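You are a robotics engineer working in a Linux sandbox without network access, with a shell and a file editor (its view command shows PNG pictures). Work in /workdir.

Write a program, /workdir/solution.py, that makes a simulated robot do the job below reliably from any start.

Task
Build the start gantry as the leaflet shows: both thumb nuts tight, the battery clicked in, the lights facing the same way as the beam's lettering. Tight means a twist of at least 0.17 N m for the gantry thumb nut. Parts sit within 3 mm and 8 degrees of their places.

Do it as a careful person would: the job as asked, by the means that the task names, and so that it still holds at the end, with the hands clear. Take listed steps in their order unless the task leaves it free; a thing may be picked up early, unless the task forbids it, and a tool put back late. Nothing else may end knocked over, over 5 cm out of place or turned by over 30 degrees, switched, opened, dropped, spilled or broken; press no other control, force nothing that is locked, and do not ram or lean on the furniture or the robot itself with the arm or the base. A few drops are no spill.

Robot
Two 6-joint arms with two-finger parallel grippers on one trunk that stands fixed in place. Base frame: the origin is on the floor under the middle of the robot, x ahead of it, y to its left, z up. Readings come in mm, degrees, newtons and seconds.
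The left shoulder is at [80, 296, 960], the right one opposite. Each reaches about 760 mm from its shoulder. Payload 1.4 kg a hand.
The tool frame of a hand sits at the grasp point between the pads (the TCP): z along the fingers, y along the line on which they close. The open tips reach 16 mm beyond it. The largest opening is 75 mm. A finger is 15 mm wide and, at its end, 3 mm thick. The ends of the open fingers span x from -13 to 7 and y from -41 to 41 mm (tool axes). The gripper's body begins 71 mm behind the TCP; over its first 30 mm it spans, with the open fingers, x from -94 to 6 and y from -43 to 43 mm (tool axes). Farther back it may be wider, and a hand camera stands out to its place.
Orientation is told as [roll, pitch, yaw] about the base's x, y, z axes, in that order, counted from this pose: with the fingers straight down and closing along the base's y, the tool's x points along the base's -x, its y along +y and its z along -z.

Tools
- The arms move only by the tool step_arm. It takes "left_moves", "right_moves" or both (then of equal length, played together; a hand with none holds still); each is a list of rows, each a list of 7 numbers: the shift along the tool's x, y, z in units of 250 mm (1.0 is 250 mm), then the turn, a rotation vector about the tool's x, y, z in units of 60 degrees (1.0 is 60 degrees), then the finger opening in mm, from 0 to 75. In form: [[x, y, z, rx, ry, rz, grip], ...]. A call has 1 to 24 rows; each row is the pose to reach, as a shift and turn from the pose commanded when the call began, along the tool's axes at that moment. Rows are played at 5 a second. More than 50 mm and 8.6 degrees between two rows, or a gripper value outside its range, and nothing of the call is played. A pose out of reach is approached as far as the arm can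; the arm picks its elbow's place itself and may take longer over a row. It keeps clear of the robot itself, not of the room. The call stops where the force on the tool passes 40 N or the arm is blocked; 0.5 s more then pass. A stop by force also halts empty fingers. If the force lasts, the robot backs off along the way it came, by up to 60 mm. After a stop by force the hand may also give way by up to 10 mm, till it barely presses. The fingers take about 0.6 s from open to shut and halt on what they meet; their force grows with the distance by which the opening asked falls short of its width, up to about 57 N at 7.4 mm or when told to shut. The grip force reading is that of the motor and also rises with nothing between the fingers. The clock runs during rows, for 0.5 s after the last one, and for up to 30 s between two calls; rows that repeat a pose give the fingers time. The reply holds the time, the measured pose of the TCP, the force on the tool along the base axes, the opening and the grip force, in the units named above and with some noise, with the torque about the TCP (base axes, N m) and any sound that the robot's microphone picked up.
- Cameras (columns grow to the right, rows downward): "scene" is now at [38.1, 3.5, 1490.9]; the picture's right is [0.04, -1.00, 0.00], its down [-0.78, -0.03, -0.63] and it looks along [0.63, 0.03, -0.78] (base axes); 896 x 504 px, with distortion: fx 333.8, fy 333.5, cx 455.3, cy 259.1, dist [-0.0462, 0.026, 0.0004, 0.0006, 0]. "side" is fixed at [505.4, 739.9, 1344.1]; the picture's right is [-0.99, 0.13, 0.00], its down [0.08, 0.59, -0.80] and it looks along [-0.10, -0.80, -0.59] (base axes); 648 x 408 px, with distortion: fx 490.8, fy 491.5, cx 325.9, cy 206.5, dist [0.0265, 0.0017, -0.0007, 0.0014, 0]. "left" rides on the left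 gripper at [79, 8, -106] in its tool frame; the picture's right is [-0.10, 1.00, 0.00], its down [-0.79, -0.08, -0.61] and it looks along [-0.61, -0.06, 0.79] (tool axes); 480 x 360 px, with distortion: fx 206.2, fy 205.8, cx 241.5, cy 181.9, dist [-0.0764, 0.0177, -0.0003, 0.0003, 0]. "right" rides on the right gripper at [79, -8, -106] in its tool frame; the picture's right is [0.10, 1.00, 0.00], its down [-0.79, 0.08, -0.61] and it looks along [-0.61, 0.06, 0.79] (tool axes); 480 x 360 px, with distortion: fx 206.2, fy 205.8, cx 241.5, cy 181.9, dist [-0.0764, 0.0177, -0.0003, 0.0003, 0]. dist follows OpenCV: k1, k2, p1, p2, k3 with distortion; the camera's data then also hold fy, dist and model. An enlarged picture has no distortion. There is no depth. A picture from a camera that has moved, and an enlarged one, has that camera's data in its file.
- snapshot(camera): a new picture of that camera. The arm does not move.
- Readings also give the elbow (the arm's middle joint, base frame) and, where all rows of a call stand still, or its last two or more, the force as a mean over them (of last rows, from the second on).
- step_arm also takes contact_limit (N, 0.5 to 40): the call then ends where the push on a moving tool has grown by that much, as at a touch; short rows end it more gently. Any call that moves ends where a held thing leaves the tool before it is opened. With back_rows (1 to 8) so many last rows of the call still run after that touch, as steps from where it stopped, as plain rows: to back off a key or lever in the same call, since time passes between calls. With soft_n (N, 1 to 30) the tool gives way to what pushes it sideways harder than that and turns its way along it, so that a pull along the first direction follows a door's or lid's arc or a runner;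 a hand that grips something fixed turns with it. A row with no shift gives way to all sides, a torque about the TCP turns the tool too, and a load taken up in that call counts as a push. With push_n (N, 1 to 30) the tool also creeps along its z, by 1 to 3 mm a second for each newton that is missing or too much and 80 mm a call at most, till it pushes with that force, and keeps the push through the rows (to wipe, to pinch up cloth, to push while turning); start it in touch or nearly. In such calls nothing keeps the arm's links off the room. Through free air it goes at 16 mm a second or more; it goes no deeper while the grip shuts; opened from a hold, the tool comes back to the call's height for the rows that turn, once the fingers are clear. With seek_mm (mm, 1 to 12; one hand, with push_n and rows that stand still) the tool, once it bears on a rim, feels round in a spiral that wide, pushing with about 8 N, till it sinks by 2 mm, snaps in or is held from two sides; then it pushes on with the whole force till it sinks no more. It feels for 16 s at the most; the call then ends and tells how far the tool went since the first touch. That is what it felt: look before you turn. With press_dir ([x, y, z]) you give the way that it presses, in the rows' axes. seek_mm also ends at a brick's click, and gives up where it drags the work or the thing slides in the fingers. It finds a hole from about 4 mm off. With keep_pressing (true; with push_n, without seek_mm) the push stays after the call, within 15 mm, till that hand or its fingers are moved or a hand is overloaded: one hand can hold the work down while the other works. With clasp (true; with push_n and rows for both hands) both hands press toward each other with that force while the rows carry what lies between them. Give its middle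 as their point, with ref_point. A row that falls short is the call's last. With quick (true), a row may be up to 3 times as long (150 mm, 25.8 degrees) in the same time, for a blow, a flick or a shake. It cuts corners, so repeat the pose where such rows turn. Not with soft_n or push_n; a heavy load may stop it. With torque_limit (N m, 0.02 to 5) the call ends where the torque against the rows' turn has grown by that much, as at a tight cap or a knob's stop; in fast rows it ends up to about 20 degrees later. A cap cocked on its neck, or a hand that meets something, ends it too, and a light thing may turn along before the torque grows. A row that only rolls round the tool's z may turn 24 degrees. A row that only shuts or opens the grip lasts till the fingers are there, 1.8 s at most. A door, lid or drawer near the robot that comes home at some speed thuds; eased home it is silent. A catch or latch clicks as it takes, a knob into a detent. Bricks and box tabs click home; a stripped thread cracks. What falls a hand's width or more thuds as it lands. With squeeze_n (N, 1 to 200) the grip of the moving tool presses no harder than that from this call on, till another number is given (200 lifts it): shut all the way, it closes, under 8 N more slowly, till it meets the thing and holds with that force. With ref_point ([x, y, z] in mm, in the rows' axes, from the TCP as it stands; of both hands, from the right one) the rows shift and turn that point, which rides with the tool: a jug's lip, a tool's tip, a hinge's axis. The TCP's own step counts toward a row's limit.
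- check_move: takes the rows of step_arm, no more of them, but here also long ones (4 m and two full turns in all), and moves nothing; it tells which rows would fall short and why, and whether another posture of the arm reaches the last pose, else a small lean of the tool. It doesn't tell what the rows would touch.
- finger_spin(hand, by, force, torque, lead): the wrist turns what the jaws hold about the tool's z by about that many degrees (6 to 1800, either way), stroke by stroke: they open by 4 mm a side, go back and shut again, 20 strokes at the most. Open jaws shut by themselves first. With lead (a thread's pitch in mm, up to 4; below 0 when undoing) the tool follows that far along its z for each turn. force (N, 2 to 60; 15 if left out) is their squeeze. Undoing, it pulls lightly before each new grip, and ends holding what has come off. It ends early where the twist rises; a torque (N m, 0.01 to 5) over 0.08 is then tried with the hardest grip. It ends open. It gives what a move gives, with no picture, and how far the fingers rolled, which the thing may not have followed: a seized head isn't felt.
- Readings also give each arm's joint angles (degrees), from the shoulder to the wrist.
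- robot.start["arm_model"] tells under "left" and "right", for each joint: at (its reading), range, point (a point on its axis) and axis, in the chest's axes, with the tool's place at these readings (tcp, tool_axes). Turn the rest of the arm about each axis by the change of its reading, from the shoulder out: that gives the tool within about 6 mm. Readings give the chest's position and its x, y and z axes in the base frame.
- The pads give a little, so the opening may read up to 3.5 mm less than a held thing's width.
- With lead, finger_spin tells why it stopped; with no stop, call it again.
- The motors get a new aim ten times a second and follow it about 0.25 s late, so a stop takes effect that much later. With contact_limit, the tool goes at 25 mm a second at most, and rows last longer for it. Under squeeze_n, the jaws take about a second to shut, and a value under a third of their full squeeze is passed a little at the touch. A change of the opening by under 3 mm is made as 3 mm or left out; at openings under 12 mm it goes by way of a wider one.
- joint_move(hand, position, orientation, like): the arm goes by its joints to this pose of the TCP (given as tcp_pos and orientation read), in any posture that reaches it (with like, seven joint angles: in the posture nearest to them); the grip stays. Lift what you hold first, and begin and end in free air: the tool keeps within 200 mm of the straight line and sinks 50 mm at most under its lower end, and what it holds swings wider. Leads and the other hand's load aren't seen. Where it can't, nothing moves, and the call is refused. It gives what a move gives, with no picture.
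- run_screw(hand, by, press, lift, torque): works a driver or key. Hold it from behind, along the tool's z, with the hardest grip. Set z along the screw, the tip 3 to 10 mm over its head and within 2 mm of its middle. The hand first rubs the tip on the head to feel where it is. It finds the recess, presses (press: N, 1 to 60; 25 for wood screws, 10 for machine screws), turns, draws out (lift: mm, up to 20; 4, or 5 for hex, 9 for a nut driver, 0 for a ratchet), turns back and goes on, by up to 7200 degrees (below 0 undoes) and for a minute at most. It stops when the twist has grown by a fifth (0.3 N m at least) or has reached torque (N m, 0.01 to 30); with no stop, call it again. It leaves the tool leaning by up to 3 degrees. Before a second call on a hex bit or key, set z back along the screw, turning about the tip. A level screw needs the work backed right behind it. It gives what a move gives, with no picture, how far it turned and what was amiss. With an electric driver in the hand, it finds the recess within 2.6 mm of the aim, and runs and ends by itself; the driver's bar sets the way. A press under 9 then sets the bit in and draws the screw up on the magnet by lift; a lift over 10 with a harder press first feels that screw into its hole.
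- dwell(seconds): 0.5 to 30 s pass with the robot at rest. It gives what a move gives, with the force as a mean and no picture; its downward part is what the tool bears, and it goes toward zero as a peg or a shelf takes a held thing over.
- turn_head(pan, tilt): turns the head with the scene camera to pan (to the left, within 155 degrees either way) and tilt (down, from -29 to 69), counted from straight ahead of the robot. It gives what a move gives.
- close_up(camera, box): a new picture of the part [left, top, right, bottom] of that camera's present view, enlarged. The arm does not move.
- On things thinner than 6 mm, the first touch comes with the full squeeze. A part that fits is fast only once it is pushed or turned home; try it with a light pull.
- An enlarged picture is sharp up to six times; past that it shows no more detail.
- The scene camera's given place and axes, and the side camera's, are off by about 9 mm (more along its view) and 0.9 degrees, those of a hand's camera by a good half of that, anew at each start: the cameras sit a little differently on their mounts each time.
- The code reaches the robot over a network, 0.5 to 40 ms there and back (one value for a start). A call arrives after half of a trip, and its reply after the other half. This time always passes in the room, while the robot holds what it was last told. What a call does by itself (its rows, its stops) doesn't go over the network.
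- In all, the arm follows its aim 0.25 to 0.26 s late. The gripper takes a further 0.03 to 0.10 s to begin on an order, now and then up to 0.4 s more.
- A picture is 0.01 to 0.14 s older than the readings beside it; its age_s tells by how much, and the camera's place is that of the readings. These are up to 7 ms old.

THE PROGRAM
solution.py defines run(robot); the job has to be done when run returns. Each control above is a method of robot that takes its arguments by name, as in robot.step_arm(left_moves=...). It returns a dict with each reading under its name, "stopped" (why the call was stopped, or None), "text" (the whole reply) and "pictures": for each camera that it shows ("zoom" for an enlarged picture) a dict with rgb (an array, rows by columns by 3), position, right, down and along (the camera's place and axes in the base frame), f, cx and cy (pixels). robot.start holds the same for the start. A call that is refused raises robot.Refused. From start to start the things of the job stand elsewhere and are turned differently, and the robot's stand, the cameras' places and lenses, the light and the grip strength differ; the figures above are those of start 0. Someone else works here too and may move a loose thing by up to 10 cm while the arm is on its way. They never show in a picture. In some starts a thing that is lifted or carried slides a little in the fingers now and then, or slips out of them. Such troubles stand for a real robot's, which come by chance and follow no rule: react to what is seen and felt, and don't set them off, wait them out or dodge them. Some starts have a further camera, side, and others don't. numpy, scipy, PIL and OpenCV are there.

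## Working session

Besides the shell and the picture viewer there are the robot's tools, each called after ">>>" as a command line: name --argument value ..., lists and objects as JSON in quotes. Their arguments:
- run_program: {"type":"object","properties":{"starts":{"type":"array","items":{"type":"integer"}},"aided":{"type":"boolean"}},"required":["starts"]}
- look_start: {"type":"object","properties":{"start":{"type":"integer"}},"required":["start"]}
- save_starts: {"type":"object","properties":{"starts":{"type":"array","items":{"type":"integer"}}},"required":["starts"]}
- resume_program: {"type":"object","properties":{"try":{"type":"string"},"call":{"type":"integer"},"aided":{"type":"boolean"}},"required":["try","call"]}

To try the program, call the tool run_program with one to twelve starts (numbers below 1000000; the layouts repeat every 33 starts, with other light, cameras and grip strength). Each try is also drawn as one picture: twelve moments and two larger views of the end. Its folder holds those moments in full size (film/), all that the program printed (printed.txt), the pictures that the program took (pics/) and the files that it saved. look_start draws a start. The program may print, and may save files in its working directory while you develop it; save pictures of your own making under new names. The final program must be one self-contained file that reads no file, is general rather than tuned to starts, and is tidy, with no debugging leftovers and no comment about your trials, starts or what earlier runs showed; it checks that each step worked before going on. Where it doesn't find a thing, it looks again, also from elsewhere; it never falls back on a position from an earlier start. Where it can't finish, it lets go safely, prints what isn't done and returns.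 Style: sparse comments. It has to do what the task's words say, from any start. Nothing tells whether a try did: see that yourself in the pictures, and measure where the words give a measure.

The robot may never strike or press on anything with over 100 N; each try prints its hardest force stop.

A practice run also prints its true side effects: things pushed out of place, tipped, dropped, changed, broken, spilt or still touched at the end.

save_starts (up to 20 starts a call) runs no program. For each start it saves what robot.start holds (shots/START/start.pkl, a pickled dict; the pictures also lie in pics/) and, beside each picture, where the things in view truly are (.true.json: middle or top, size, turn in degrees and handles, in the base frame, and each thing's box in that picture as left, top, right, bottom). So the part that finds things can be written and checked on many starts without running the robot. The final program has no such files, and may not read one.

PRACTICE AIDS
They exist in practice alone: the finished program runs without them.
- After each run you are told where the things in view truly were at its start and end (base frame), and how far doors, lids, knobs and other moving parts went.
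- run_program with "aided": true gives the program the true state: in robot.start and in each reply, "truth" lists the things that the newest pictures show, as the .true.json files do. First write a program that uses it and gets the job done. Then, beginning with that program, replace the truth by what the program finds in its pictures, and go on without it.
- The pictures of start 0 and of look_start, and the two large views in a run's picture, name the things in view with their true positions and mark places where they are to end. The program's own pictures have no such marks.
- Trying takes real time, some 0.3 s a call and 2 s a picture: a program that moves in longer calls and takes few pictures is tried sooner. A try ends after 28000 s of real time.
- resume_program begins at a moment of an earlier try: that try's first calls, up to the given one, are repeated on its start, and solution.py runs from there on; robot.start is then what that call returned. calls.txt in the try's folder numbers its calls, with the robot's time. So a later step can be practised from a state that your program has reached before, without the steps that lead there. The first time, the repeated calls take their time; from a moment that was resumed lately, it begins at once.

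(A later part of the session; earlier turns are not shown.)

```bash
cd /workdir && cat src/c_vision.py
```

```text
# ---------------------------------------------------------------- pictures

def soft(x):
    return 1 / (1 + np.exp(-np.clip(x, -20, 20)))


class View:
    """An undistorted picture with its camera; `pose` has the picture's right, down and along as its axes."""

    def __init__(self, picture, pose, wood):
        self.pose, self.f = pose, picture['f']
        self.middle = np.array([picture['cx'], picture['cy']])
        image = cv2.GaussianBlur(picture['rgb'].astype(np.float32) + 5, (0, 0), 0.7)
        self.size = np.array(image.shape[1::-1])
        some = image[::4, ::4].reshape(-1, 3)
        u, v = np.log(some[:, 0] / some[:, 1]), np.log(some[:, 2] / some[:, 1])
        woody = (u > 0.07) & (u < 0.4) & (v < -0.3) & (v > -0.62) & (some[:, 1] > 90)
        self.wood = np.median(some[woody], axis=0) if woody.mean() > 0.2 else np.asarray(wood)
        self.image = image * (np.array([200, 162, 106]) / self.wood).astype(np.float32)
        self.tone = np.sqrt(self.image)
        self.maps = {}

    def colour(self, kind):
        """How much each pixel looks like that colour, from 0 to 1."""
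        if kind not in self.maps:
            r, g, b = cv2.split(self.image)
            u, v, light = np.log(r / g), np.log(b / g), np.maximum(r, g)
            plain = soft((0.36 - (u - v)) / 0.04) * soft((0.3 - np.hypot(u, v + 0.08)) / 0.04)
            self.maps[kind] = {
                ANY: lambda: np.full_like(r, 0.5),
                RED: lambda: soft((u - 0.4) / 0.04) * soft((v + 0.58 * u) / 0.05),
                ORANGE: lambda: soft((u - 0.42) / 0.03) * soft((-0.58 * u - v) / 0.05) * soft((v + 1.1 + u) / 0.1),
                YELLOW: lambda: soft((0.5 - u) / 0.04) * soft((u + 0.08) / 0.03)
                * soft((-0.5 - 1.2 * abs(u) - v) / 0.06),
                GREEN: lambda: soft((-0.18 - u) / 0.04) * soft((-0.24 - v) / 0.04),
                TEAL: lambda: soft((-0.4 - u) / 0.07) * soft((v + 0.28) / 0.05) * soft((0.12 - v) / 0.05),
                BLUE: lambda: soft((v - 0.16) / 0.04) * soft((v - u - 0.25) / 0.05),
                GREY: lambda: plain * soft((light - 62) / 8),
                WHITE: lambda: soft((0.46 - (u - v)) / 0.04) * soft((u + 0.2) / 0.04) * soft((light - 105) / 12),
                PALE: lambda: np.maximum(self.colour(WHITE), soft((0.58 - (u - v)) / 0.02) * soft((u + 0.2) / 0.04)
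                                         * soft((light - 62) / 8) * soft((150 - light) / 10)),
                DARK: lambda: soft((62 - light) / 7 + plain * 8) * soft((0.65 - np.hypot(u, v)) / 0.08),
                GLOSSY: lambda: np.maximum(soft((78 - light) / 8) * soft((0.75 - np.hypot(u, v)) / 0.08), 0.75 * plain),
                SHADE: lambda: soft((0.62 * cv2.blur(light, (41, 41)) - light) / 8),
                CHEQUER: lambda: 2 * np.minimum(*(self.blurred(soft(x / 10) * soft((60 - r + b) / 6), 6)
                                                  for x in (b - 150, 90 - light))),
                WOOD: lambda: soft((u - v - 0.42) / 0.04) * soft((0.42 - u) / 0.03) * soft((u - 0.05) / 0.03)
                * soft((v + 0.88) / 0.05) * soft((light - 60) / 8),
            }[kind]().astype(np.float32)
        return self.maps[kind]

    def blurred(self, image, mm):
        """Blurs by so many millimetres on the table."""
        side = int(1.6 * mm * self.f / (self.pose[2, 3] - TABLE)) | 1
        for _ in range(3):
            image = cv2.blur(image, (side, side))
        return image

    def project(self, points):
        c = (np.atleast_2d(points) - self.pose[:3, 3]) @ self.pose[:3, :3]
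        depth = np.maximum(c[:, 2], 1.0)
        return c[:, :2] / depth[:, None] * self.f + self.middle, depth

    def holds(self, uv, margin=2):
        u, v = uv[..., 0], uv[..., 1]
        return (u > margin) & (v > margin) & (u < self.size[0] - 1 - margin) & (v < self.size[1] - 1 - margin)

    def ray(self, uv):
        return unit(lifted((np.atleast_2d(uv) - self.middle) / self.f, 1) @ self.pose[:3, :3].T)

    def on_plane(self, uv, z):
        d = self.ray(uv)
        return self.pose[:3, 3] + d * ((z - self.pose[2, 3]) / d[:, 2:])

    def hidden(self, points, blockers):
        out = np.zeros(len(points), bool)
        for shape, T in blockers:
            back = inv(T)
            out |= shape.hides(apply(back, points), apply(back, self.pose[:3, 3]))
        return out


def sample(image, uv):
    return cv2.remap(image, uv.astype(np.float32), None, cv2.INTER_LINEAR, borderMode=cv2.BORDER_REPLICATE)


def model_edges(view, shape, T, blockers):
    """The model's edge samples in sight, with their places, the ways across them and how they are seen."""
    E, eye = shape.edges, apply(inv(T), view.pose[:3, 3])
    sight = unit(eye - E[:, :3])
    f1, f2 = (sight * E[:, 6:9]).sum(1), (sight * E[:, 9:12]).sum(1)
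    painted = (E[:, 6:9] * E[:, 9:12]).sum(1) > 0.999
    outline, flatter = (f1 - shape.gloss) * (f2 - shape.gloss) < 0, np.minimum(f1, f2)
    mirrored = ~painted & (flatter > shape.gloss) & (flatter < 3.2 * shape.gloss)
    keep = outline | mirrored | ((E[:, 16] > 0) & (flatter > 0.12 + 2.4 * shape.gloss))
    E, sight, border = E[keep], sight[keep], (outline | painted)[keep]
    index = np.nonzero(keep)[0]  #D
    across = np.cross(E[:, 3:6], sight)
    slant = np.linalg.norm(across, axis=1)
    across = unit(across) * np.sign((across * E[:, 12:15]).sum(1))[:, None]
    P = E[:, :3] + E[:, 15:16] * np.where(border[:, None], across, unit(E[:, 12:15]))
    W = apply(T, P)
    keep = view.holds(view.project(W)[0], 3) & (slant > 0.2)
    keep[keep] = ~shape.hides(P[keep] + 0.3 * sight[keep], eye)
    keep[keep] = ~view.hidden(W[keep], blockers)
    global INDEX; INDEX = index[keep]  #D
    return (a[keep] for a in (E, P, across, border, slant))


def probes(view, shape, T, blockers=(), every=1):
    """Pixel, area and colour of the skin samples in sight; with an area below 0, of those round the outline."""
    S, eye = shape.skin[::every], apply(inv(T), view.pose[:3, 3])
    facing = (unit(eye - S[:, :3]) * S[:, 3:6]).sum(1)
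    keep = (facing > 0.05) & (S[:, 7] != ANY)
    keep[keep] = ~shape.hides(S[keep, :3], eye)
    E, P, across, border, slant = (a[::2] for a in model_edges(view, shape, T, ()))
    P = P + 0.9 * shape.grain * across
    outside = border & (E[:, 17] != ANY)
    P = 2 * P - eye
    outside[outside] = ~shape.hides(P[outside], eye)
    W = apply(T, np.vstack([S[keep, :3], P[outside]]))
    area = np.r_[(S[:, 6] * facing)[keep] * every, -3 * shape.grain * (E[:, 18] * slant)[outside]]
    seen = ~view.hidden(W, blockers)
    return view.project(W[seen])[0], area[seen], np.r_[S[keep, 7], E[outside, 17]][seen].astype(int)


def match(view, shape, T, shifts=np.zeros((1, 2)), blockers=(), every=1, surround=True):
    """For each shift in pixels: the area that has its expected colour, less the area that has not."""
    uv, area, kind = probes(view, shape, T, blockers, every)
    area = area if surround else area.clip(0)
    score = np.zeros(len(shifts))
    for k in np.unique(kind):
        at, own = uv[kind == k][None] + shifts[:, None], area[kind == k]
        score += ((2 * sample(view.colour(k), at) - (own > 0)) * view.holds(at)) @ own
    return score, np.maximum(area, 0) @ view.holds(uv) + 1e-6


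def seen_edges(view, shape, T, blockers, span):
    """The model's edge samples in sight, each with the picture's edges found within `span` mm across it."""
    E, P, across, border, slant = model_edges(view, shape, T, blockers)
    if len(E) < 6:
        return None
    W, across = apply(T, P), across @ T[:3, :3].T
    uv, depth = view.project(W)
    along = view.project(W + 0.1 * E[:, 3:6] @ T[:3, :3].T)[0] - uv
    normal = unit(np.c_[along[:, 1], -along[:, 0]])
    normal *= np.sign(((view.project(W + 0.1 * across)[0] - uv) * normal).sum(1))[:, None]
    scale = view.f / depth
    half = int(max(4, span * np.median(scale) + 3))
    steps = np.arange(-half, half + 1.0)
    at = uv[:, None] + steps[None, :, None] * normal[:, None]
    along = unit(along)[:, None]
    tone = sum(sample(view.tone, at + k * along) for k in (-1.2, 0, 1.2)) / 3
    slope = np.linalg.norm(tone[:, 2:] - tone[:, :-2], axis=2) * view.holds(at[:, 1:-1], 1)
    before, here, after = slope[:, :-2], slope[:, 1:-1], slope[:, 2:]
    strength = np.where((here > before) & (here >= after), here ** 2 / (here ** 2 + 0.9 ** 2), 0)
    offset = steps[2:-2] + 0.5 * (before - after) / np.minimum(before - 2 * here + after, -1e-6) * (strength > 0)
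    kind = E[:, 17].astype(int)
    for k in np.unique(kind[kind != ANY]):
        rows = kind == k
        like = sample(view.colour(k), at[rows])
        inner, outer = like[:, :-4], like[:, 4:]
        strength[rows] *= (0.1 + 0.9 * inner) * np.where(border[rows, None], 1 - 0.7 * outer, 0.2 + 0.8 * outer)
    best = np.argsort(-strength, axis=1)[:, :6]
    global LAST; LAST = INDEX, (P - E[:, :3]) / np.maximum(E[:, 15:16], 1e-9)  #D
    length = E[:, 18] * slant
    if (kind == TEAL).any():  # glare washes the battery's stripes out
        length *= 1 - 0.95 * (kind == TEAL) * sample(view.colour(WHITE), uv[None])[0]
    return dict(P=P, uv=uv, normal=normal, scale=scale, length=length, line=E[:, 19].astype(int),
                weight=np.minimum(length * scale / 6, 1),
                offset=np.take_along_axis(offset, best, 1), strength=np.take_along_axis(strength, best, 1))


def edge_terms(view, e, T, width):
    """Residuals in mm, their derivatives by a nudge of T, their weights, and how well each sample is backed."""
    W = apply(T, e['P'])
    uv = view.project(W)[0]
    miss = e['offset'] - ((uv - e['uv']) * e['normal']).sum(1)[:, None]
    sigma = np.maximum(width * e['scale'], 0.7)[:, None]
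    share = e['strength'] * np.exp(-0.5 * (miss / sigma) ** 2)
    total = share.sum(1)
    residual = (share * miss).sum(1) / (total + 1e-9) / e['scale']
    slope = np.c_[e['normal'], -((uv - view.middle) * e['normal']).sum(1) / view.f] @ view.pose[:3, :3].T
    J = np.c_[slope, np.cross(W - T[:3, 3], slope)]
    backing = total / (total + 0.1)
    noise = 0.25 ** 2 + (0.8 / e['scale']) ** 2 + 0.3 * width ** 2
    return residual, J, e['weight'] * backing / noise, backing


def normal_equations(found, T, width):
    """The information and the pull on T, and how well each sample is backed.

    All edges may seem a little too far out or in, and each line a little on its own; that much says nothing."""
    M, backings = np.zeros((8, 8)), []
    for view, e in found:
        residual, J, weight, backing = edge_terms(view, e, T, width)
        A = np.c_[J, np.hypot(0.35 / e['scale'], 0.08), residual]
        own = np.hypot(0.15 / e['scale'], 0.06)
        sums = np.array([np.bincount(e['line'], weight * own * column) for column in (*A.T, own)])
        M += (A.T * weight) @ A - sums[:8] / (1 + sums[8]) @ sums[:8].T
        backings.append(backing)
    M -= np.outer(M[6], M[6]) / (1 + M[6, 6])
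    return M[:6, :6], M[:6, 7], np.concatenate(backings)


Fit = collections.namedtuple('Fit', 'score pose information backed length coloured')


def fit(views, shape, T, prior, blockers=(), width=1.6, expected=None):
    """Moves T till the shape's edges lie on the pictures', starting `width` mm wide; `prior` is an information."""
    expected = T if expected is None else expected
    for width in np.geomspace(width, shape.rough, max(2, round(math.log2(2 * width / shape.rough)))):
        found = [(v, seen_edges(v, shape, T, blockers, 2.5 * width)) for v in views]
        found = [(v, e) for v, e in found if e is not None]
        if not found:
            return Fit(-1e3, T, np.zeros((6, 6)), 0.0, 0.0, 0.0)
        for _ in range(5):
            H, pull, backing = normal_equations(found, T, width)
            T = nudged(T, np.linalg.solve(H + prior, pull + prior @ gap(expected, T)))
    length = np.concatenate([e['length'] for _, e in found])
    (colour,), area = match(views[0], shape, T, blockers=blockers)
    off = gap(T, expected)
    return Fit(length @ (backing - 0.5) + colour / 12 - off @ prior @ off, T, H, np.average(backing, weights=length),
               length.sum(), max(colour / (area + 10), -1))


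def slide(view, shape, T, span, blockers=(), level=False):
    """Shifts T across the view, or over the table, to where its colours match best."""
    for reach, n in ((span, 8), (span / 6, 3)):
        centre = apply(T, shape.centre)
        a, b = (EX, EY) if level else view.pose[:3, :2].T
        grid = np.array([i * a + j * b for i in range(-n, n + 1) for j in range(-n, n + 1)]) * reach / n
        score, _ = match(view, shape, T, view.project(centre + grid)[0] - view.project(centre)[0], blockers)
        T = tf(grid[np.argmax(score - 0.2 * np.linalg.norm(grid, axis=1))]) @ T
    return T


def track(views, shape, T, cov, spread, blockers, start=None):
    """The best fit of a shape that is expected at T, with that covariance and `spread` mm of doubt in its outline."""
    cov = 3 * cov + variance(0.3, 0.15)
    prior, random = np.linalg.inv(cov), np.random.default_rng(0)
    best = max((fit(views, shape, T if start is None else start, prior, blockers, width, T)
                for width in (0.5, np.clip(1.5 * spread, 1.1, 2.4))), key=lambda f: f.score)
    if best.length < 25:
        return best
    for k in range(int(np.clip(2 * spread, 1, 24))):
        if best.backed > (0.8 if spread > 6 else 0.7) and (k or spread < 1.6):
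            break
        guess = nudged(best.pose if k % 2 else T, 0.5 * random.multivariate_normal(np.zeros(6), cov) * (k > 0))
        guess = slide(views[0], shape, guess, 4 + 3 * spread, blockers)
        best = max(best, fit(views, shape, guess, prior, blockers, 2.4, T), key=lambda f: f.score)
    off = gap(best.pose, T)
    if off @ prior @ off > 5:
        freer = fit(views, shape, best.pose, prior / 12, blockers, 1.6, T)
        best = freer if freer.backed > best.backed + 0.025 else best
    return best


def resting(shape, R, xy):
    """The pose of a shape that lies on the table, turned by R, with its middle over xy."""
    low = (shape.corners @ R.T)[:, 2].min()
    return tf(np.r_[np.asarray(xy)[:2] - (R @ shape.centre)[:2], TABLE - low], R)


def guesses(view, shape, rests, heart, point, span, blockers, keep):
    """The resting poses whose colours match best, with the shape's `heart` about in line with a point."""
    found = []
    every = max(1, len(shape.skin) // 600) | 1
    grid = np.array([(i, j, 0) for i in range(-6, 7) for j in range(-6, 7)]) * span / 6
    for R, period in rests:
        centre = view.on_plane(view.project(point)[0], apply(resting(shape, R, (0, 0)), heart)[2])[0]
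        shifts = view.project(centre + grid)[0] - view.project(centre)[0]
        for yaw in np.linspace(0, period * RAD, math.ceil(period / min(20, 600 / shape.reach)), endpoint=False):
            T = tf(centre, rz(yaw) @ R) @ tf(-heart)
            score, _ = match(view, shape, T, shifts, blockers, every)
            found.append((score.max(), tf(grid[score.argmax()]) @ T))
    found.sort(key=lambda f: -f[0])
    best = []
    for _, T in found:
        if len(best) < keep and all(np.linalg.norm(gap(T, B)[3:]) > 25 * RAD for B in best):
            best.append(T)
    return best
```

```bash
cd /workdir && cat src/f_eyes.py
```

```text
# ---------------------------------------------------------------- the things

UPRIGHT, LEANING, ON_CLOTH, OVER = np.eye(3), rx(-100 * RAD), ry(61.3 * RAD), rx(math.pi)
FACE_UP, FACE_DOWN, LEFT_DOWN, RIGHT_DOWN = (r(a * RAD) for r, a in ((rx, -90), (rx, 90), (ry, -90), (ry, 90)))
ANY_FACE = [(R, 360) for R in (UPRIGHT, FACE_UP, FACE_DOWN, LEFT_DOWN, RIGHT_DOWN, OVER)]
LAST_RESORT = 30


def spins(n):
    return np.array([tf(R=rz(2 * math.pi * k / n)) for k in range(n)])


class Thing:
    """A shape with what is needed to find it and to handle it.

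    Its colour shows along a spine of some girth. `rests` pairs each tilt in which it can lie with the turn that
    repeats it, `tippy` is the cost of putting it down so, and `twins` are the turns that leave it looking the same.
    A pinch is an axis, two corners 1 mm inside the block that the fingers take, and the points to take it at;
    without points it is taken as low as the table allows.
    """

    def __init__(self, shape, colour, spine, girth, rests, pinches=(), twins=spins(1), tippy=(0,) * 6):
        self.shape, self.colour, self.girth, self.rests = shape, colour, girth, rests
        self.pinches, self.twins, self.tippy = pinches, twins, tippy
        self.spine = np.atleast_2d(np.array(spine, float))


def nearest_twin(thing, T, wanted):
    """The symmetry by which a pose comes nearest to another."""
    return max(thing.twins, key=lambda S: np.trace(wanted[:3, :3].T @ T[:3, :3] @ S[:3, :3]))


def all_things():
    def along(a, b, n=8):
        return np.linspace(a, b, n)

    things = {
        'leaflet': Thing(leaflet_shape(), WHITE, along((-210, 0, 0), (210, 0, 0)), 10, [(rz(-110 * RAD), 40)]),
        'base': Thing(base_shape(), CHEQUER, along((-90, 0, 5), (90, 0, 5)), 18, [(UPRIGHT, 180)], twins=spins(2)),
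        'beam': Thing(beam_shape(), BLUE, along((-130, 0, 10), (130, 0, 10)), 12, ANY_FACE[:3] + ANY_FACE[5:],
                      [(axis, (-50, -12, 1), (50, 12, 15), [(x, 0, 8)]) for axis, x in ((1, -2), (2, -13))],
                      tippy=(0, 0, 0, LAST_RESORT)),
        'rack': Thing(rack_shape(), SHADE, along((-78, 0, 16), (78, 0, 16), 4), 5, [(rz(60 * RAD), 60)],
                      twins=spins(2)),
        'battery': Thing(battery_shape(), DARK, (0, 0, 23), 12,
                         [(FACE_UP, 360), (LEFT_DOWN, 360), (UPRIGHT, 180), (OVER, 180)],
                         [(axis, (-12, -7.5, 1), (12, 7.5, 45), points) for axis, points in enumerate((
                             [(0, 0, 23), (0, -4, 27), (0, 4, 27), (0, 0, 36)], [(0, 0, 23), (0, 0, 36)],
                             [(0, 0, 23), (0, -4, 23), (0, 4, 23)]))],
                         spins(2), (0, 0.5, 0.2, LAST_RESORT)),
        'flag': Thing(flag_shape(), WHITE, (0, 0, 22), 8, ANY_FACE[:4] + [(ON_CLOTH, 360)],
                      [(axis, (-8, -8, 13), (8, 8, 33), [(0, 0, 23), (0, 0, 28)] + edge)
                       for axis, edge in enumerate(([(0, y, 30) for y in (-5, -3, 3, 5)], []))],
                      tippy=(7, 0, 0, LAST_RESORT, 2 * LAST_RESORT))}
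    for name, colour in (('red', RED), ('yellow', YELLOW), ('green', GREEN)):
        things[name + ' light'] = Thing(light_shape(colour), colour, (0, 0, 26), 11, ANY_FACE,
                                        [(0, (-11, -9, 13), (11, 9, 39), [(0, 0, 29), (0, 0, 20)]),
                                         (1, (-9, -12, 17), (9, 9, 37), [(0, -1.5, 29)])], tippy=(1, 0, 0.3, 0, 0, 0))
    for number in '12':
        things['tower ' + number] = Thing(
            tower_shape(), GREY, along((0, 0, 10), (0, 0, 110)), 11, [(UPRIGHT, 90), (LEFT_DOWN, 180)],
            [(1, (-12, -11, 0), (12, 11, 120), [(0, 0, 108), (0, 0, 92), (0, 0, 70)])],
            np.vstack([spins(4), spins(4) @ tf((0, 0, TOWER), OVER)]), (0, LAST_RESORT))
    for number in '12':
        things['nut ' + number] = Thing(
            nut_shape(), ORANGE, (0, 0, 8), 10, [(UPRIGHT, 1), (FACE_UP, 360), (LEANING, 360), (OVER, 1)],
            [(1, (-4, -11.6, 1), (4, 11.6, NUT), [])], spins(24), (0, 4, 8, LAST_RESORT))
    return things


# ---------------------------------------------------------------- looking

MOUNT = np.array([79.5, 7.75, -106.35])
SCENE = 'scene camera'
SURPRISING = 25
END_OVER_END, HALF_TURN = tf((0, 0, 46), OVER), tf(R=rz(math.pi))
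CHEQUER_REPEATS = 14 * np.array([(2, 0, 0), (-2, 0, 0), (1, 1, 0), (1, -1, 0), (-1, 1, 0), (-1, -1, 0)])
hand_model = functools.lru_cache(8)(lambda halves: hand_shape(halves / 2))


class Eyes:
    """Takes pictures, and brings the belief in line with what they show."""

    def __init__(self, robot, belief, arms, things):
        self.robot, self.belief, self.arms, self.things = robot, belief, arms, things
        self.known, self.doubted, self.phantoms, self.wood = [], set(), [], (195, 158, 104)
        self.surprise, self.merit, self.lens_votes = 0.0, 0.0, collections.Counter()
        self.lenses = {name + ' camera': picture for name, picture in robot.start['pictures'].items()}
        for hand in SIDE:
            M = inv(read_pose(robot.start, hand)) @ camera_pose(self.lenses[hand + ' camera'])
            belief.put(hand + ' camera', hand, tf(MOUNT * (1, SIDE[hand], 1), M[:3, :3]), variance((4.5, 3, 5.5), 0.45))

    def face_table(self):
        self.robot.turn_head(pan=0, tilt=56)
        picture = self.robot.snapshot(camera='scene')['pictures']['scene']
        self.belief.put(SCENE, 'robot', camera_pose(picture), variance(8, 0.8))

    def shape(self, name):
        return hand_model(round(2 * self.arms[name].width)) if name in SIDE else self.things[name].shape

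    def corners(self, name):
        return apply(self.belief.pose(name), self.shape(name).corners)

    def picture(self, camera, points=None, margin=0.0):
        """An enlarged picture that holds these points and `margin` mm round them; without points, the whole view."""
        lens, C = self.lenses[camera], self.belief.pose(camera)
        size = np.array(lens['rgb'].shape[1::-1])
        low, high = np.zeros(2), size
        if points is not None:
            c = apply(inv(C), np.atleast_2d(points))
            depth = np.maximum(c[:, 2:], 20)
            xy = c[:, :2] / depth
            r2 = np.minimum((xy ** 2).sum(1, keepdims=True), 2.5)
            k1, k2 = lens.get('dist', (0, 0))[:2]
            uv = xy * (1 + k1 * r2 + k2 * r2 ** 2) * lens['f'] + (lens['cx'], lens['cy'])
            pad = margin * lens['f'] / depth
            low, high = np.clip((uv - pad).min(0), 0, size), np.clip((uv + pad).max(0), 0, size)
        half = size / 2 * np.clip(((high - low) / size).max(), 1 / 6, 1)
        middle = np.clip((low + high) / 2, half, size - half)
        box = [int(v) for v in np.r_[middle - half, middle + half]]
        view = View(self.robot.close_up(camera=camera.split()[0], box=box)['pictures']['zoom'], C, self.wood)
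        view.camera, self.wood = camera, view.wood
        return view

    def blockers(self, view, name, centre, reach):
        """What may stand between the camera and a ball."""
        eye, found = view.pose[:3, 3], []
        way, distance = unit(centre - eye), np.linalg.norm(centre - eye)
        for other in self.known + list(SIDE):
            if other == name:
                continue
            parts = [(self.shape(other), self.belief.pose(other))]
            if other in SIDE and not view.camera.startswith(other):
                parts.append((Balls(other, self.arms[other].q, self.arms[other].width), tf()))
            for shape, T in parts:
                d = apply(T, shape.centre) - eye
                t = np.clip(d @ way, 0, distance)
                if np.linalg.norm(d - t * way) < shape.reach + reach * t / distance:
                    found.append((shape, T))
        return found

    def spread(self, camera, name):
        """By how many millimetres the thing's outline may be off across the view."""
        T, shape = self.belief.pose(name), self.shape(name)
        cov, eye = self.belief.doubt(camera, name), self.belief.pose(camera)[:3, 3]
        ends, worst = apply(T, shape.centre + 0.5 * np.diag(np.ptp(shape.corners, axis=0))), 0.0
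        for p in [T[:3, 3]] if name in SIDE else ends:
            way = unit(p - eye)
            A = (np.eye(3) - np.outer(way, way)) @ lever(p - T[:3, 3])[:3]
            worst = max(worst, np.linalg.eigvalsh(A @ cov @ A.T)[-1])
        return math.sqrt(worst)

    def measure(self, views, name, more=0.0, start=None):
        """Fits a known thing in the pictures: True if it is there, False if it isn't, None if it is out of sight.

        `more` asks for so much more of its edges to show."""
        camera, shape, T = views[0].camera, self.shape(name), self.belief.pose(name)
        for view in views:
            view.pose = self.belief.pose(camera)
        blockers = self.blockers(views[0], name, apply(T, shape.centre), shape.reach + 20)
        if probes(views[0], shape, T, blockers, 3)[1].clip(0).sum() < 60:
            return None
        best = track(views, shape, T, self.belief.doubt(camera, name), self.spread(camera, name), blockers, start)
        if best.length < 25:
            return None
        self.trace(views, name, best, blockers)  #D
        (colour,), area = match(views[0], shape, best.pose, blockers=blockers, surround=False)
        least = max(self.least(name) + more, 0.68 * (self.weigh(camera, name, best)[1] > SURPRISING))
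        shown = best.backed + 0.3 * min(colour / (area + 10), 0)
        self.merit = shown - self.least(name)
        if shown < least:
            return False
        self.accept(camera, name, best)
        self.lens_votes[name] += self.lens_side(views[0], name, best.pose, blockers)
        return True

    @staticmethod
    def lens_side(view, name, T, blockers):
        """1 if a light has its lens where this pose has it, -1 if it has not, and 0 if the picture does not tell."""
        facing = unit(apply(inv(T), view.pose[:3, 3]) - (0, 0, 26.6))[1]
        P = apply(T, [(x, 12 * np.sign(facing), z) for radius in (9.3, 5) for x, z in ring(radius, 24, (0, 26.6))])
        uv = view.project(P)[0]
        seen = (view.holds(uv) & ~view.hidden(P, blockers)).reshape(2, -1).all(0)
        if not name.endswith('light') or abs(facing) < 0.3 or seen.sum() < 6:
            return 0
        bezel, middle = sample(view.image, uv[None])[0].max(1).reshape(2, -1)[:, seen]
        ratio = np.median(bezel / middle)
        return np.sign(facing) * (int(ratio > 0.75) - int(ratio < 0.45))

    def backwards(self, name):
        """Whether most pictures have shown a light's lens on its other side; the belief then follows them."""
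        if self.lens_votes[name] >= 0:
            return False
        self.lens_votes[name] *= -1
        self.belief.relabel(name, HALF_TURN)
        return True

    @staticmethod
    def least(name):
        """The share of its edges that a thing has to show; the base's chequer shows many in a wrong place too."""
        return {'base': 0.66, 'nut': 0.48, 'battery': 0.48}.get(name.split()[0], 0.54)

    def pursue(self, views, name, cov, about=(0, 0, 0)):
        """Measures a thing, and where it isn't as believed, allows for a move of that covariance."""
        found = self.measure(views, name)
        if found is False:
            before = self.belief.copy()
            self.belief.loosen(name, cov, about)
            found = self.measure(views, name, 0.03)
            if not found:
                self.belief.restore(before)
        return found

    def gone(self, view, name):
        """Whether a picture shows the thing's place, without the thing."""
        shape, T = self.shape(name), self.belief.pose(name)
        view.pose, centre = self.belief.pose(view.camera), apply(T, shape.centre)
        blockers = self.blockers(view, name, centre, shape.reach + 10)
        uv, area, _ = probes(view, shape, T)
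        distance = np.linalg.norm(centre - view.pose[:3, 3])
        if not view.holds(uv, 8).all() or distance > 2.2 * view.f or centre[2] > view.pose[2, 3] - 0.4 * distance:
            return False
        T = slide(view, shape, T, 3 + 3 * self.spread(view.camera, name), blockers)
        (score,), seen = match(view, shape, T, blockers=blockers, surround=False)
        return seen > 0.7 * area.clip(0).sum() and score < -0.3 * seen

    def weigh(self, camera, name, seen):
        """The noise of a sighting, and by how many variances it is off the belief."""
        noise = np.linalg.inv(seen.information + np.linalg.inv(variance(1e3, 1e3))) + variance(0.1, 0.06)
        if name != 'table':
            shape = self.shape(name)
            sight = apply(seen.pose, shape.centre) - self.belief.pose(camera)[:3, 3]
            noise[:3, :3] += np.outer(sight, sight) * (3.5 * shape.rough ** 2 / shape.reach) ** 2
        off = gap(seen.pose, self.belief.pose(name))
        return noise, off @ np.linalg.solve(self.belief.doubt(camera, name) + noise, off)

    def accept(self, camera, name, seen):
        C = self.belief.pose(camera)
        noise, self.surprise = self.weigh(camera, name, seen)
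        if self.surprise > SURPRISING:
            noise = noise + self.belief.excuse(name, gap(seen.pose, self.belief.pose(name)))
        self.belief.observe(camera, name, inv(C) @ seen.pose, np.linalg.inv(axes(C).T @ noise @ axes(C)))

    def check_fingers(self, hand):
        view = self.picture(hand + ' camera', [apply(self.belief.pose(hand), (0, y, z))
                                               for y in (-40, 40) for z in (-40, 16)], 10)
        return self.measure([view], hand)

    def overview(self):
        return self.picture(SCENE, [(x, y, TABLE) for x in (170, 850) for y in (-620, 560)])

    def find_table(self, view):
        """Finds the table by its far edge and right end, and the leaflet by the notch that it makes in that edge."""
        grid = np.stack(np.meshgrid(np.arange(200, 1000, 4.0), np.arange(-800, 600, 4.0)), -1)
        uv = view.project(lifted(grid.reshape(-1, 2), TABLE))[0].reshape(grid.shape)
        wood = cv2.morphologyEx((sample(view.colour(WOOD), uv) * view.holds(uv) > 0.5).astype(np.uint8),
                                cv2.MORPH_OPEN, np.ones((5, 5)))
        labels = cv2.connectedComponents(wood)[1]
        top = labels == np.bincount(labels[labels > 0], minlength=2)[1:].argmax() + 1
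        if top.sum() < 4000:
            raise Trouble('the table was not seen')
        edge = np.array([row[on][-1] for row, on in zip(grid, top) if on.any()])
        R = max((rz(a * RAD)[:2, :2] for a in np.arange(-15, 15.1, 0.5)),
                key=lambda R: np.exp(-abs(edge @ R[:, 0] - np.percentile(edge @ R[:, 0], 88)) / 5).sum())
        corner = R @ (np.percentile(edge @ R[:, 0], 88), np.percentile(grid[top] @ R[:, 1], 0.3))
        T = tf(np.r_[corner, TABLE], rz(heading(R)))
        seen = fit([view], table_shape(), T, np.linalg.inv(variance((15, 15, 4), (0.4, 0.4, 2))), (), 16)
        self.trace([view], 'table', seen, ())  #D
        self.belief.put('table', None, T, variance((40, 40, 0.1), (0.01, 0.01, 10)))
        self.accept(SCENE, 'table', seen._replace(information=np.linalg.inv(variance((4, 4, 8), (2, 2, 0.5)))))
        depth, along = ((edge - corner) @ R).T
        notch = (depth < -70) & (depth > -300) & (along > 60) & (along < TABLE_WIDTH - 60)
        if notch.sum() > 40:
            self.find(view, 'leaflet', [np.r_[np.median(edge[notch], axis=0), TABLE]])

    def on_table(self, points, margin):
        x, y, _ = apply(inv(self.belief.pose('table')), points).T
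        return (x < -margin) & (x > margin - TABLE_DEPTH) & (y > margin) & (y < TABLE_WIDTH - margin)

    def suspects(self, view, name, count):
        """The spots on the table where a picture shows the thing's colour, and no known thing accounts for it."""
        thing, free = self.things[name], np.ones(view.size[::-1], np.float32)
        for other in self.known:
            for block, half in self.shape(other).blocks if other != name else ():
                uv, depth = view.project(apply(self.belief.pose(other) @ block, (half + 1.5) * CUBE))
                if depth.min() > 20:
                    cv2.fillConvexPoly(free, cv2.convexHull(uv.astype(np.int32)), 0.4 * (other[:-1] == name[:-1]))
        heat = view.colour(thing.colour) * free
        heat = view.blurred(heat, 0.6 * thing.girth) - 1.5 * view.blurred(heat, 2.2 * thing.girth)
        heat *= np.minimum(4 * view.blurred(view.colour(WOOD), 3 * thing.girth), 1)
        for hand, arm in self.arms.items():
            P, radii = arm_balls(hand, arm.q, arm.width)
            radii = radii + 3 + 2 * math.sqrt(np.trace(self.belief.doubt(view.camera, hand)[:3, :3]) / 3)
            for (u, v), depth, radius in zip(*view.project(P), radii):
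                if depth > 2 * radius + 20:
                    cv2.circle(heat, (int(u), int(v)), int(radius * view.f / depth), 0, -1)
        step = min(8, thing.girth)
        grid = np.stack(np.meshgrid(np.arange(150, 900, step), np.arange(-650, 620, step), 0.0), -1).reshape(-1, 3)
        grid = grid[self.on_table(grid, 0)]
        reach = np.linalg.norm(thing.spine[-1] - thing.spine[0]) / 2
        best, spots = np.zeros(len(grid)), grid.copy()
        for R, period in thing.rests[:2 if thing.colour == GREY else 1]:
            level = reach > 0 and abs((R @ unit(thing.spine[-1] - thing.spine[0]))[2]) < 0.5
            span = min(period, 180) * RAD
            turns = math.ceil(span * reach / thing.girth * 1.5) if level else 1
            for yaw in np.linspace(0, span, turns, endpoint=False):
                spine = apply(resting(thing.shape, rz(yaw) @ R, (0, 0)), thing.spine)
                uv = view.project((grid[:, None] + spine).reshape(-1, 3))[0].reshape(len(grid), -1, 2)
                score = np.sqrt((sample(heat, uv.swapaxes(0, 1)).T * view.holds(uv)).clip(0)).mean(1) ** 2
                spots[score > best] = grid[score > best] + spine.mean(0)
                best = np.maximum(best, score)
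        for other in self.known:
            if other != name and other[:-1] == name[:-1]:
                best[np.linalg.norm((spots - self.corners(other).mean(0))[:, :2], axis=1) < 24] = 0
        for other, point in self.phantoms:
            if other[:-1] == name[:-1] and view.camera == SCENE:
                best[np.linalg.norm((spots - point)[:, :2], axis=1) < 20] *= 0.1
        found = []
        while len(found) < count and best.max() > 0.03:
            found.append(spots[best.argmax()].copy())
            best[np.linalg.norm((spots - found[-1])[:, :2], axis=1) < 30 + 0.4 * reach] = 0
        return found

    def identify(self, view, name, point, span, believed=None):
        """The best fit of a thing that rests on the table near a point; its usual and its believed pose count more."""
        thing = self.things[name]
        blockers = self.blockers(view, name, point, thing.shape.reach + span)
        starts = guesses(view, thing.shape, thing.rests, thing.spine.mean(0), point, span, blockers,
                         min(8, 2 * len(thing.rests)))
        tried = [self.examine(view, name, T, span, blockers) for T in starts + [believed] * (believed is not None)]

        def merit(f):
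            usual = ((f.pose @ thing.twins)[:, 2, :3] @ thing.rests[0][0][2]).max() > 0.9
            favour = usual + 1.6 * (believed is not None and f is tried[-1])
            return f.score + favour * (4 + 0.05 * f.length) - 30 * (self.lens_side(view, name, f.pose, blockers) < 0)

        if thing.colour == CHEQUER:
            best = max(tried, key=merit).pose
            tried = [self.examine(view, name, best @ tf(shift), 20, blockers) for shift in CHEQUER_REPEATS] + tried
        if name.endswith('light'):
            over = max(tried, key=lambda f: f.score).pose @ HALF_TURN
            over = resting(thing.shape, over[:3, :3], apply(over, thing.shape.centre))
            tried.insert(0, self.examine(view, name, over, 10, blockers))
        best = max(tried, key=merit)
        if name == 'battery' and self.upended(view, best.pose, blockers):
            best = best._replace(pose=best.pose @ END_OVER_END)
        self.trace([view], name, best, blockers, tried)  #D
        return best

    def upended(self, view, T, blockers):
        """Whether the battery's band is at the other end than in this pose; where it doesn't show, as last believed."""
        facing = unit(apply(inv(T), view.pose[:3, 3]))[1]
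        P = apply(T, [(x, 8.5 * np.sign(facing), z) for z in (38.6, 7.4) for x in np.linspace(-10, 10, 11)])
        uv = view.project(P)[0]
        red, green, _ = sample(view.image, uv[None])[0].T * (view.holds(uv) & ~view.hidden(P, blockers))
        here, there = np.median((green - red).reshape(2, -1), axis=1) * (abs(facing) > 0.19)
        agreement = T[:3, 2] @ self.belief.pose('battery')[:3, 2] if 'battery' in self.belief.local else 0
        return here + 6 * agreement < there

    def examine(self, view, name, T, span, blockers):
        shape = self.shape(name)
        T = slide(view, shape, T, span / 5, blockers, level=True)
        prior = np.linalg.inv(variance((10, 10, 1.2 if shape.reach < 100 else 8), (1, 1, 12)))
        return fit([view], shape, T, prior, blockers, 1.5 + shape.reach / 60)

    def taken(self, name, T):
        """Whether another known thing is where this one would be."""
        centres = [apply(self.belief.pose(other), self.shape(other).centre) for other in self.known if other != name]
        return any(np.linalg.norm(centre - apply(T, self.shape(name).centre)) < 16 for centre in centres)

    def shows_enough(self, view, name, T):
        """Whether a picture would hold enough of a thing to tell how it lies."""
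        shape = self.shape(name)
        P, blockers = apply(T, shape.skin[::7, :3]), self.blockers(view, name, apply(T, shape.centre), shape.reach)
        shown = view.holds(view.project(P)[0]) & ~view.hidden(P, blockers)
        return view.camera == SCENE or shown.mean() > (0.9 if shape.reach > 100 else 0.6)

    def find(self, view, name, points=None):
        """Searches a picture for a thing that rests on the table, and looks closer at what may be it."""
        thing, found = self.things[name], []
        view.pose = self.belief.pose(view.camera)
        span = 12 + 0.2 * thing.shape.reach
        for point in points or self.suspects(view, name, 4):
            close = self.picture(view.camera, point, span + (1.1 if len(thing.spine) > 1 else 1.5) * thing.shape.reach)
            seen = self.identify(close, name, point, span)
            if not self.taken(name, seen.pose) and self.shows_enough(close, name, seen.pose):
                found.append(seen)
                if seen.backed > 0.7 and seen.coloured > 0.3 and seen.length > 60:
                    break
        found = [f for f in found if f.backed > max(self.least(name), 0.55) and f.coloured > 0 and f.length > 55
                 and self.on_table(apply(f.pose, thing.shape.centre), 0)]
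        if found:
            seen = max(found, key=lambda f: f.score)
            if name in self.belief.local:
                seen = seen._replace(pose=seen.pose @ nearest_twin(thing, seen.pose, self.belief.pose(name)))
            self.lay(view.camera, name, seen)
        return bool(found)

    def lay(self, camera, name, seen):
        """Starts afresh with a thing that was seen resting on the table."""
        self.belief.put(name, None, seen.pose, np.zeros((6, 6)))
        self.lay_as_is(name, 40, 30)
        self.lens_votes[name] = 0
        self.doubted.discard(name)
        self.accept(camera, name, seen)
        if name not in self.known:
            self.known.append(name)

    def lay_as_is(self, name, shift=3, yaw=5):
        """Lets a thing rest on the table where it is believed to be, in the nearest tilt in which it can lie."""
        thing, T = self.things[name], self.belief.pose(name)
        R = max((R for R, _ in thing.rests), key=lambda R: max(R[2] @ (T @ S)[2, :3] for S in thing.twins))
        T = T @ max(thing.twins[::-1], key=lambda S: round(R[2] @ (T @ S)[2, :3], 3) + 1e-4 * np.trace(S))
        T = resting(thing.shape, rz(heading(T[:3, :3] @ R.T)) @ R, apply(T, thing.shape.centre))
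        lying = R[2, 2] < 0.9
        self.belief.put(name, None, T, np.zeros((6, 6)))
        self.belief.loosen(name, variance((shift, shift, 0.3 + 0.3 * lying), (0.2 + lying, 0.2 + lying, yaw)),
                           thing.shape.centre)
```

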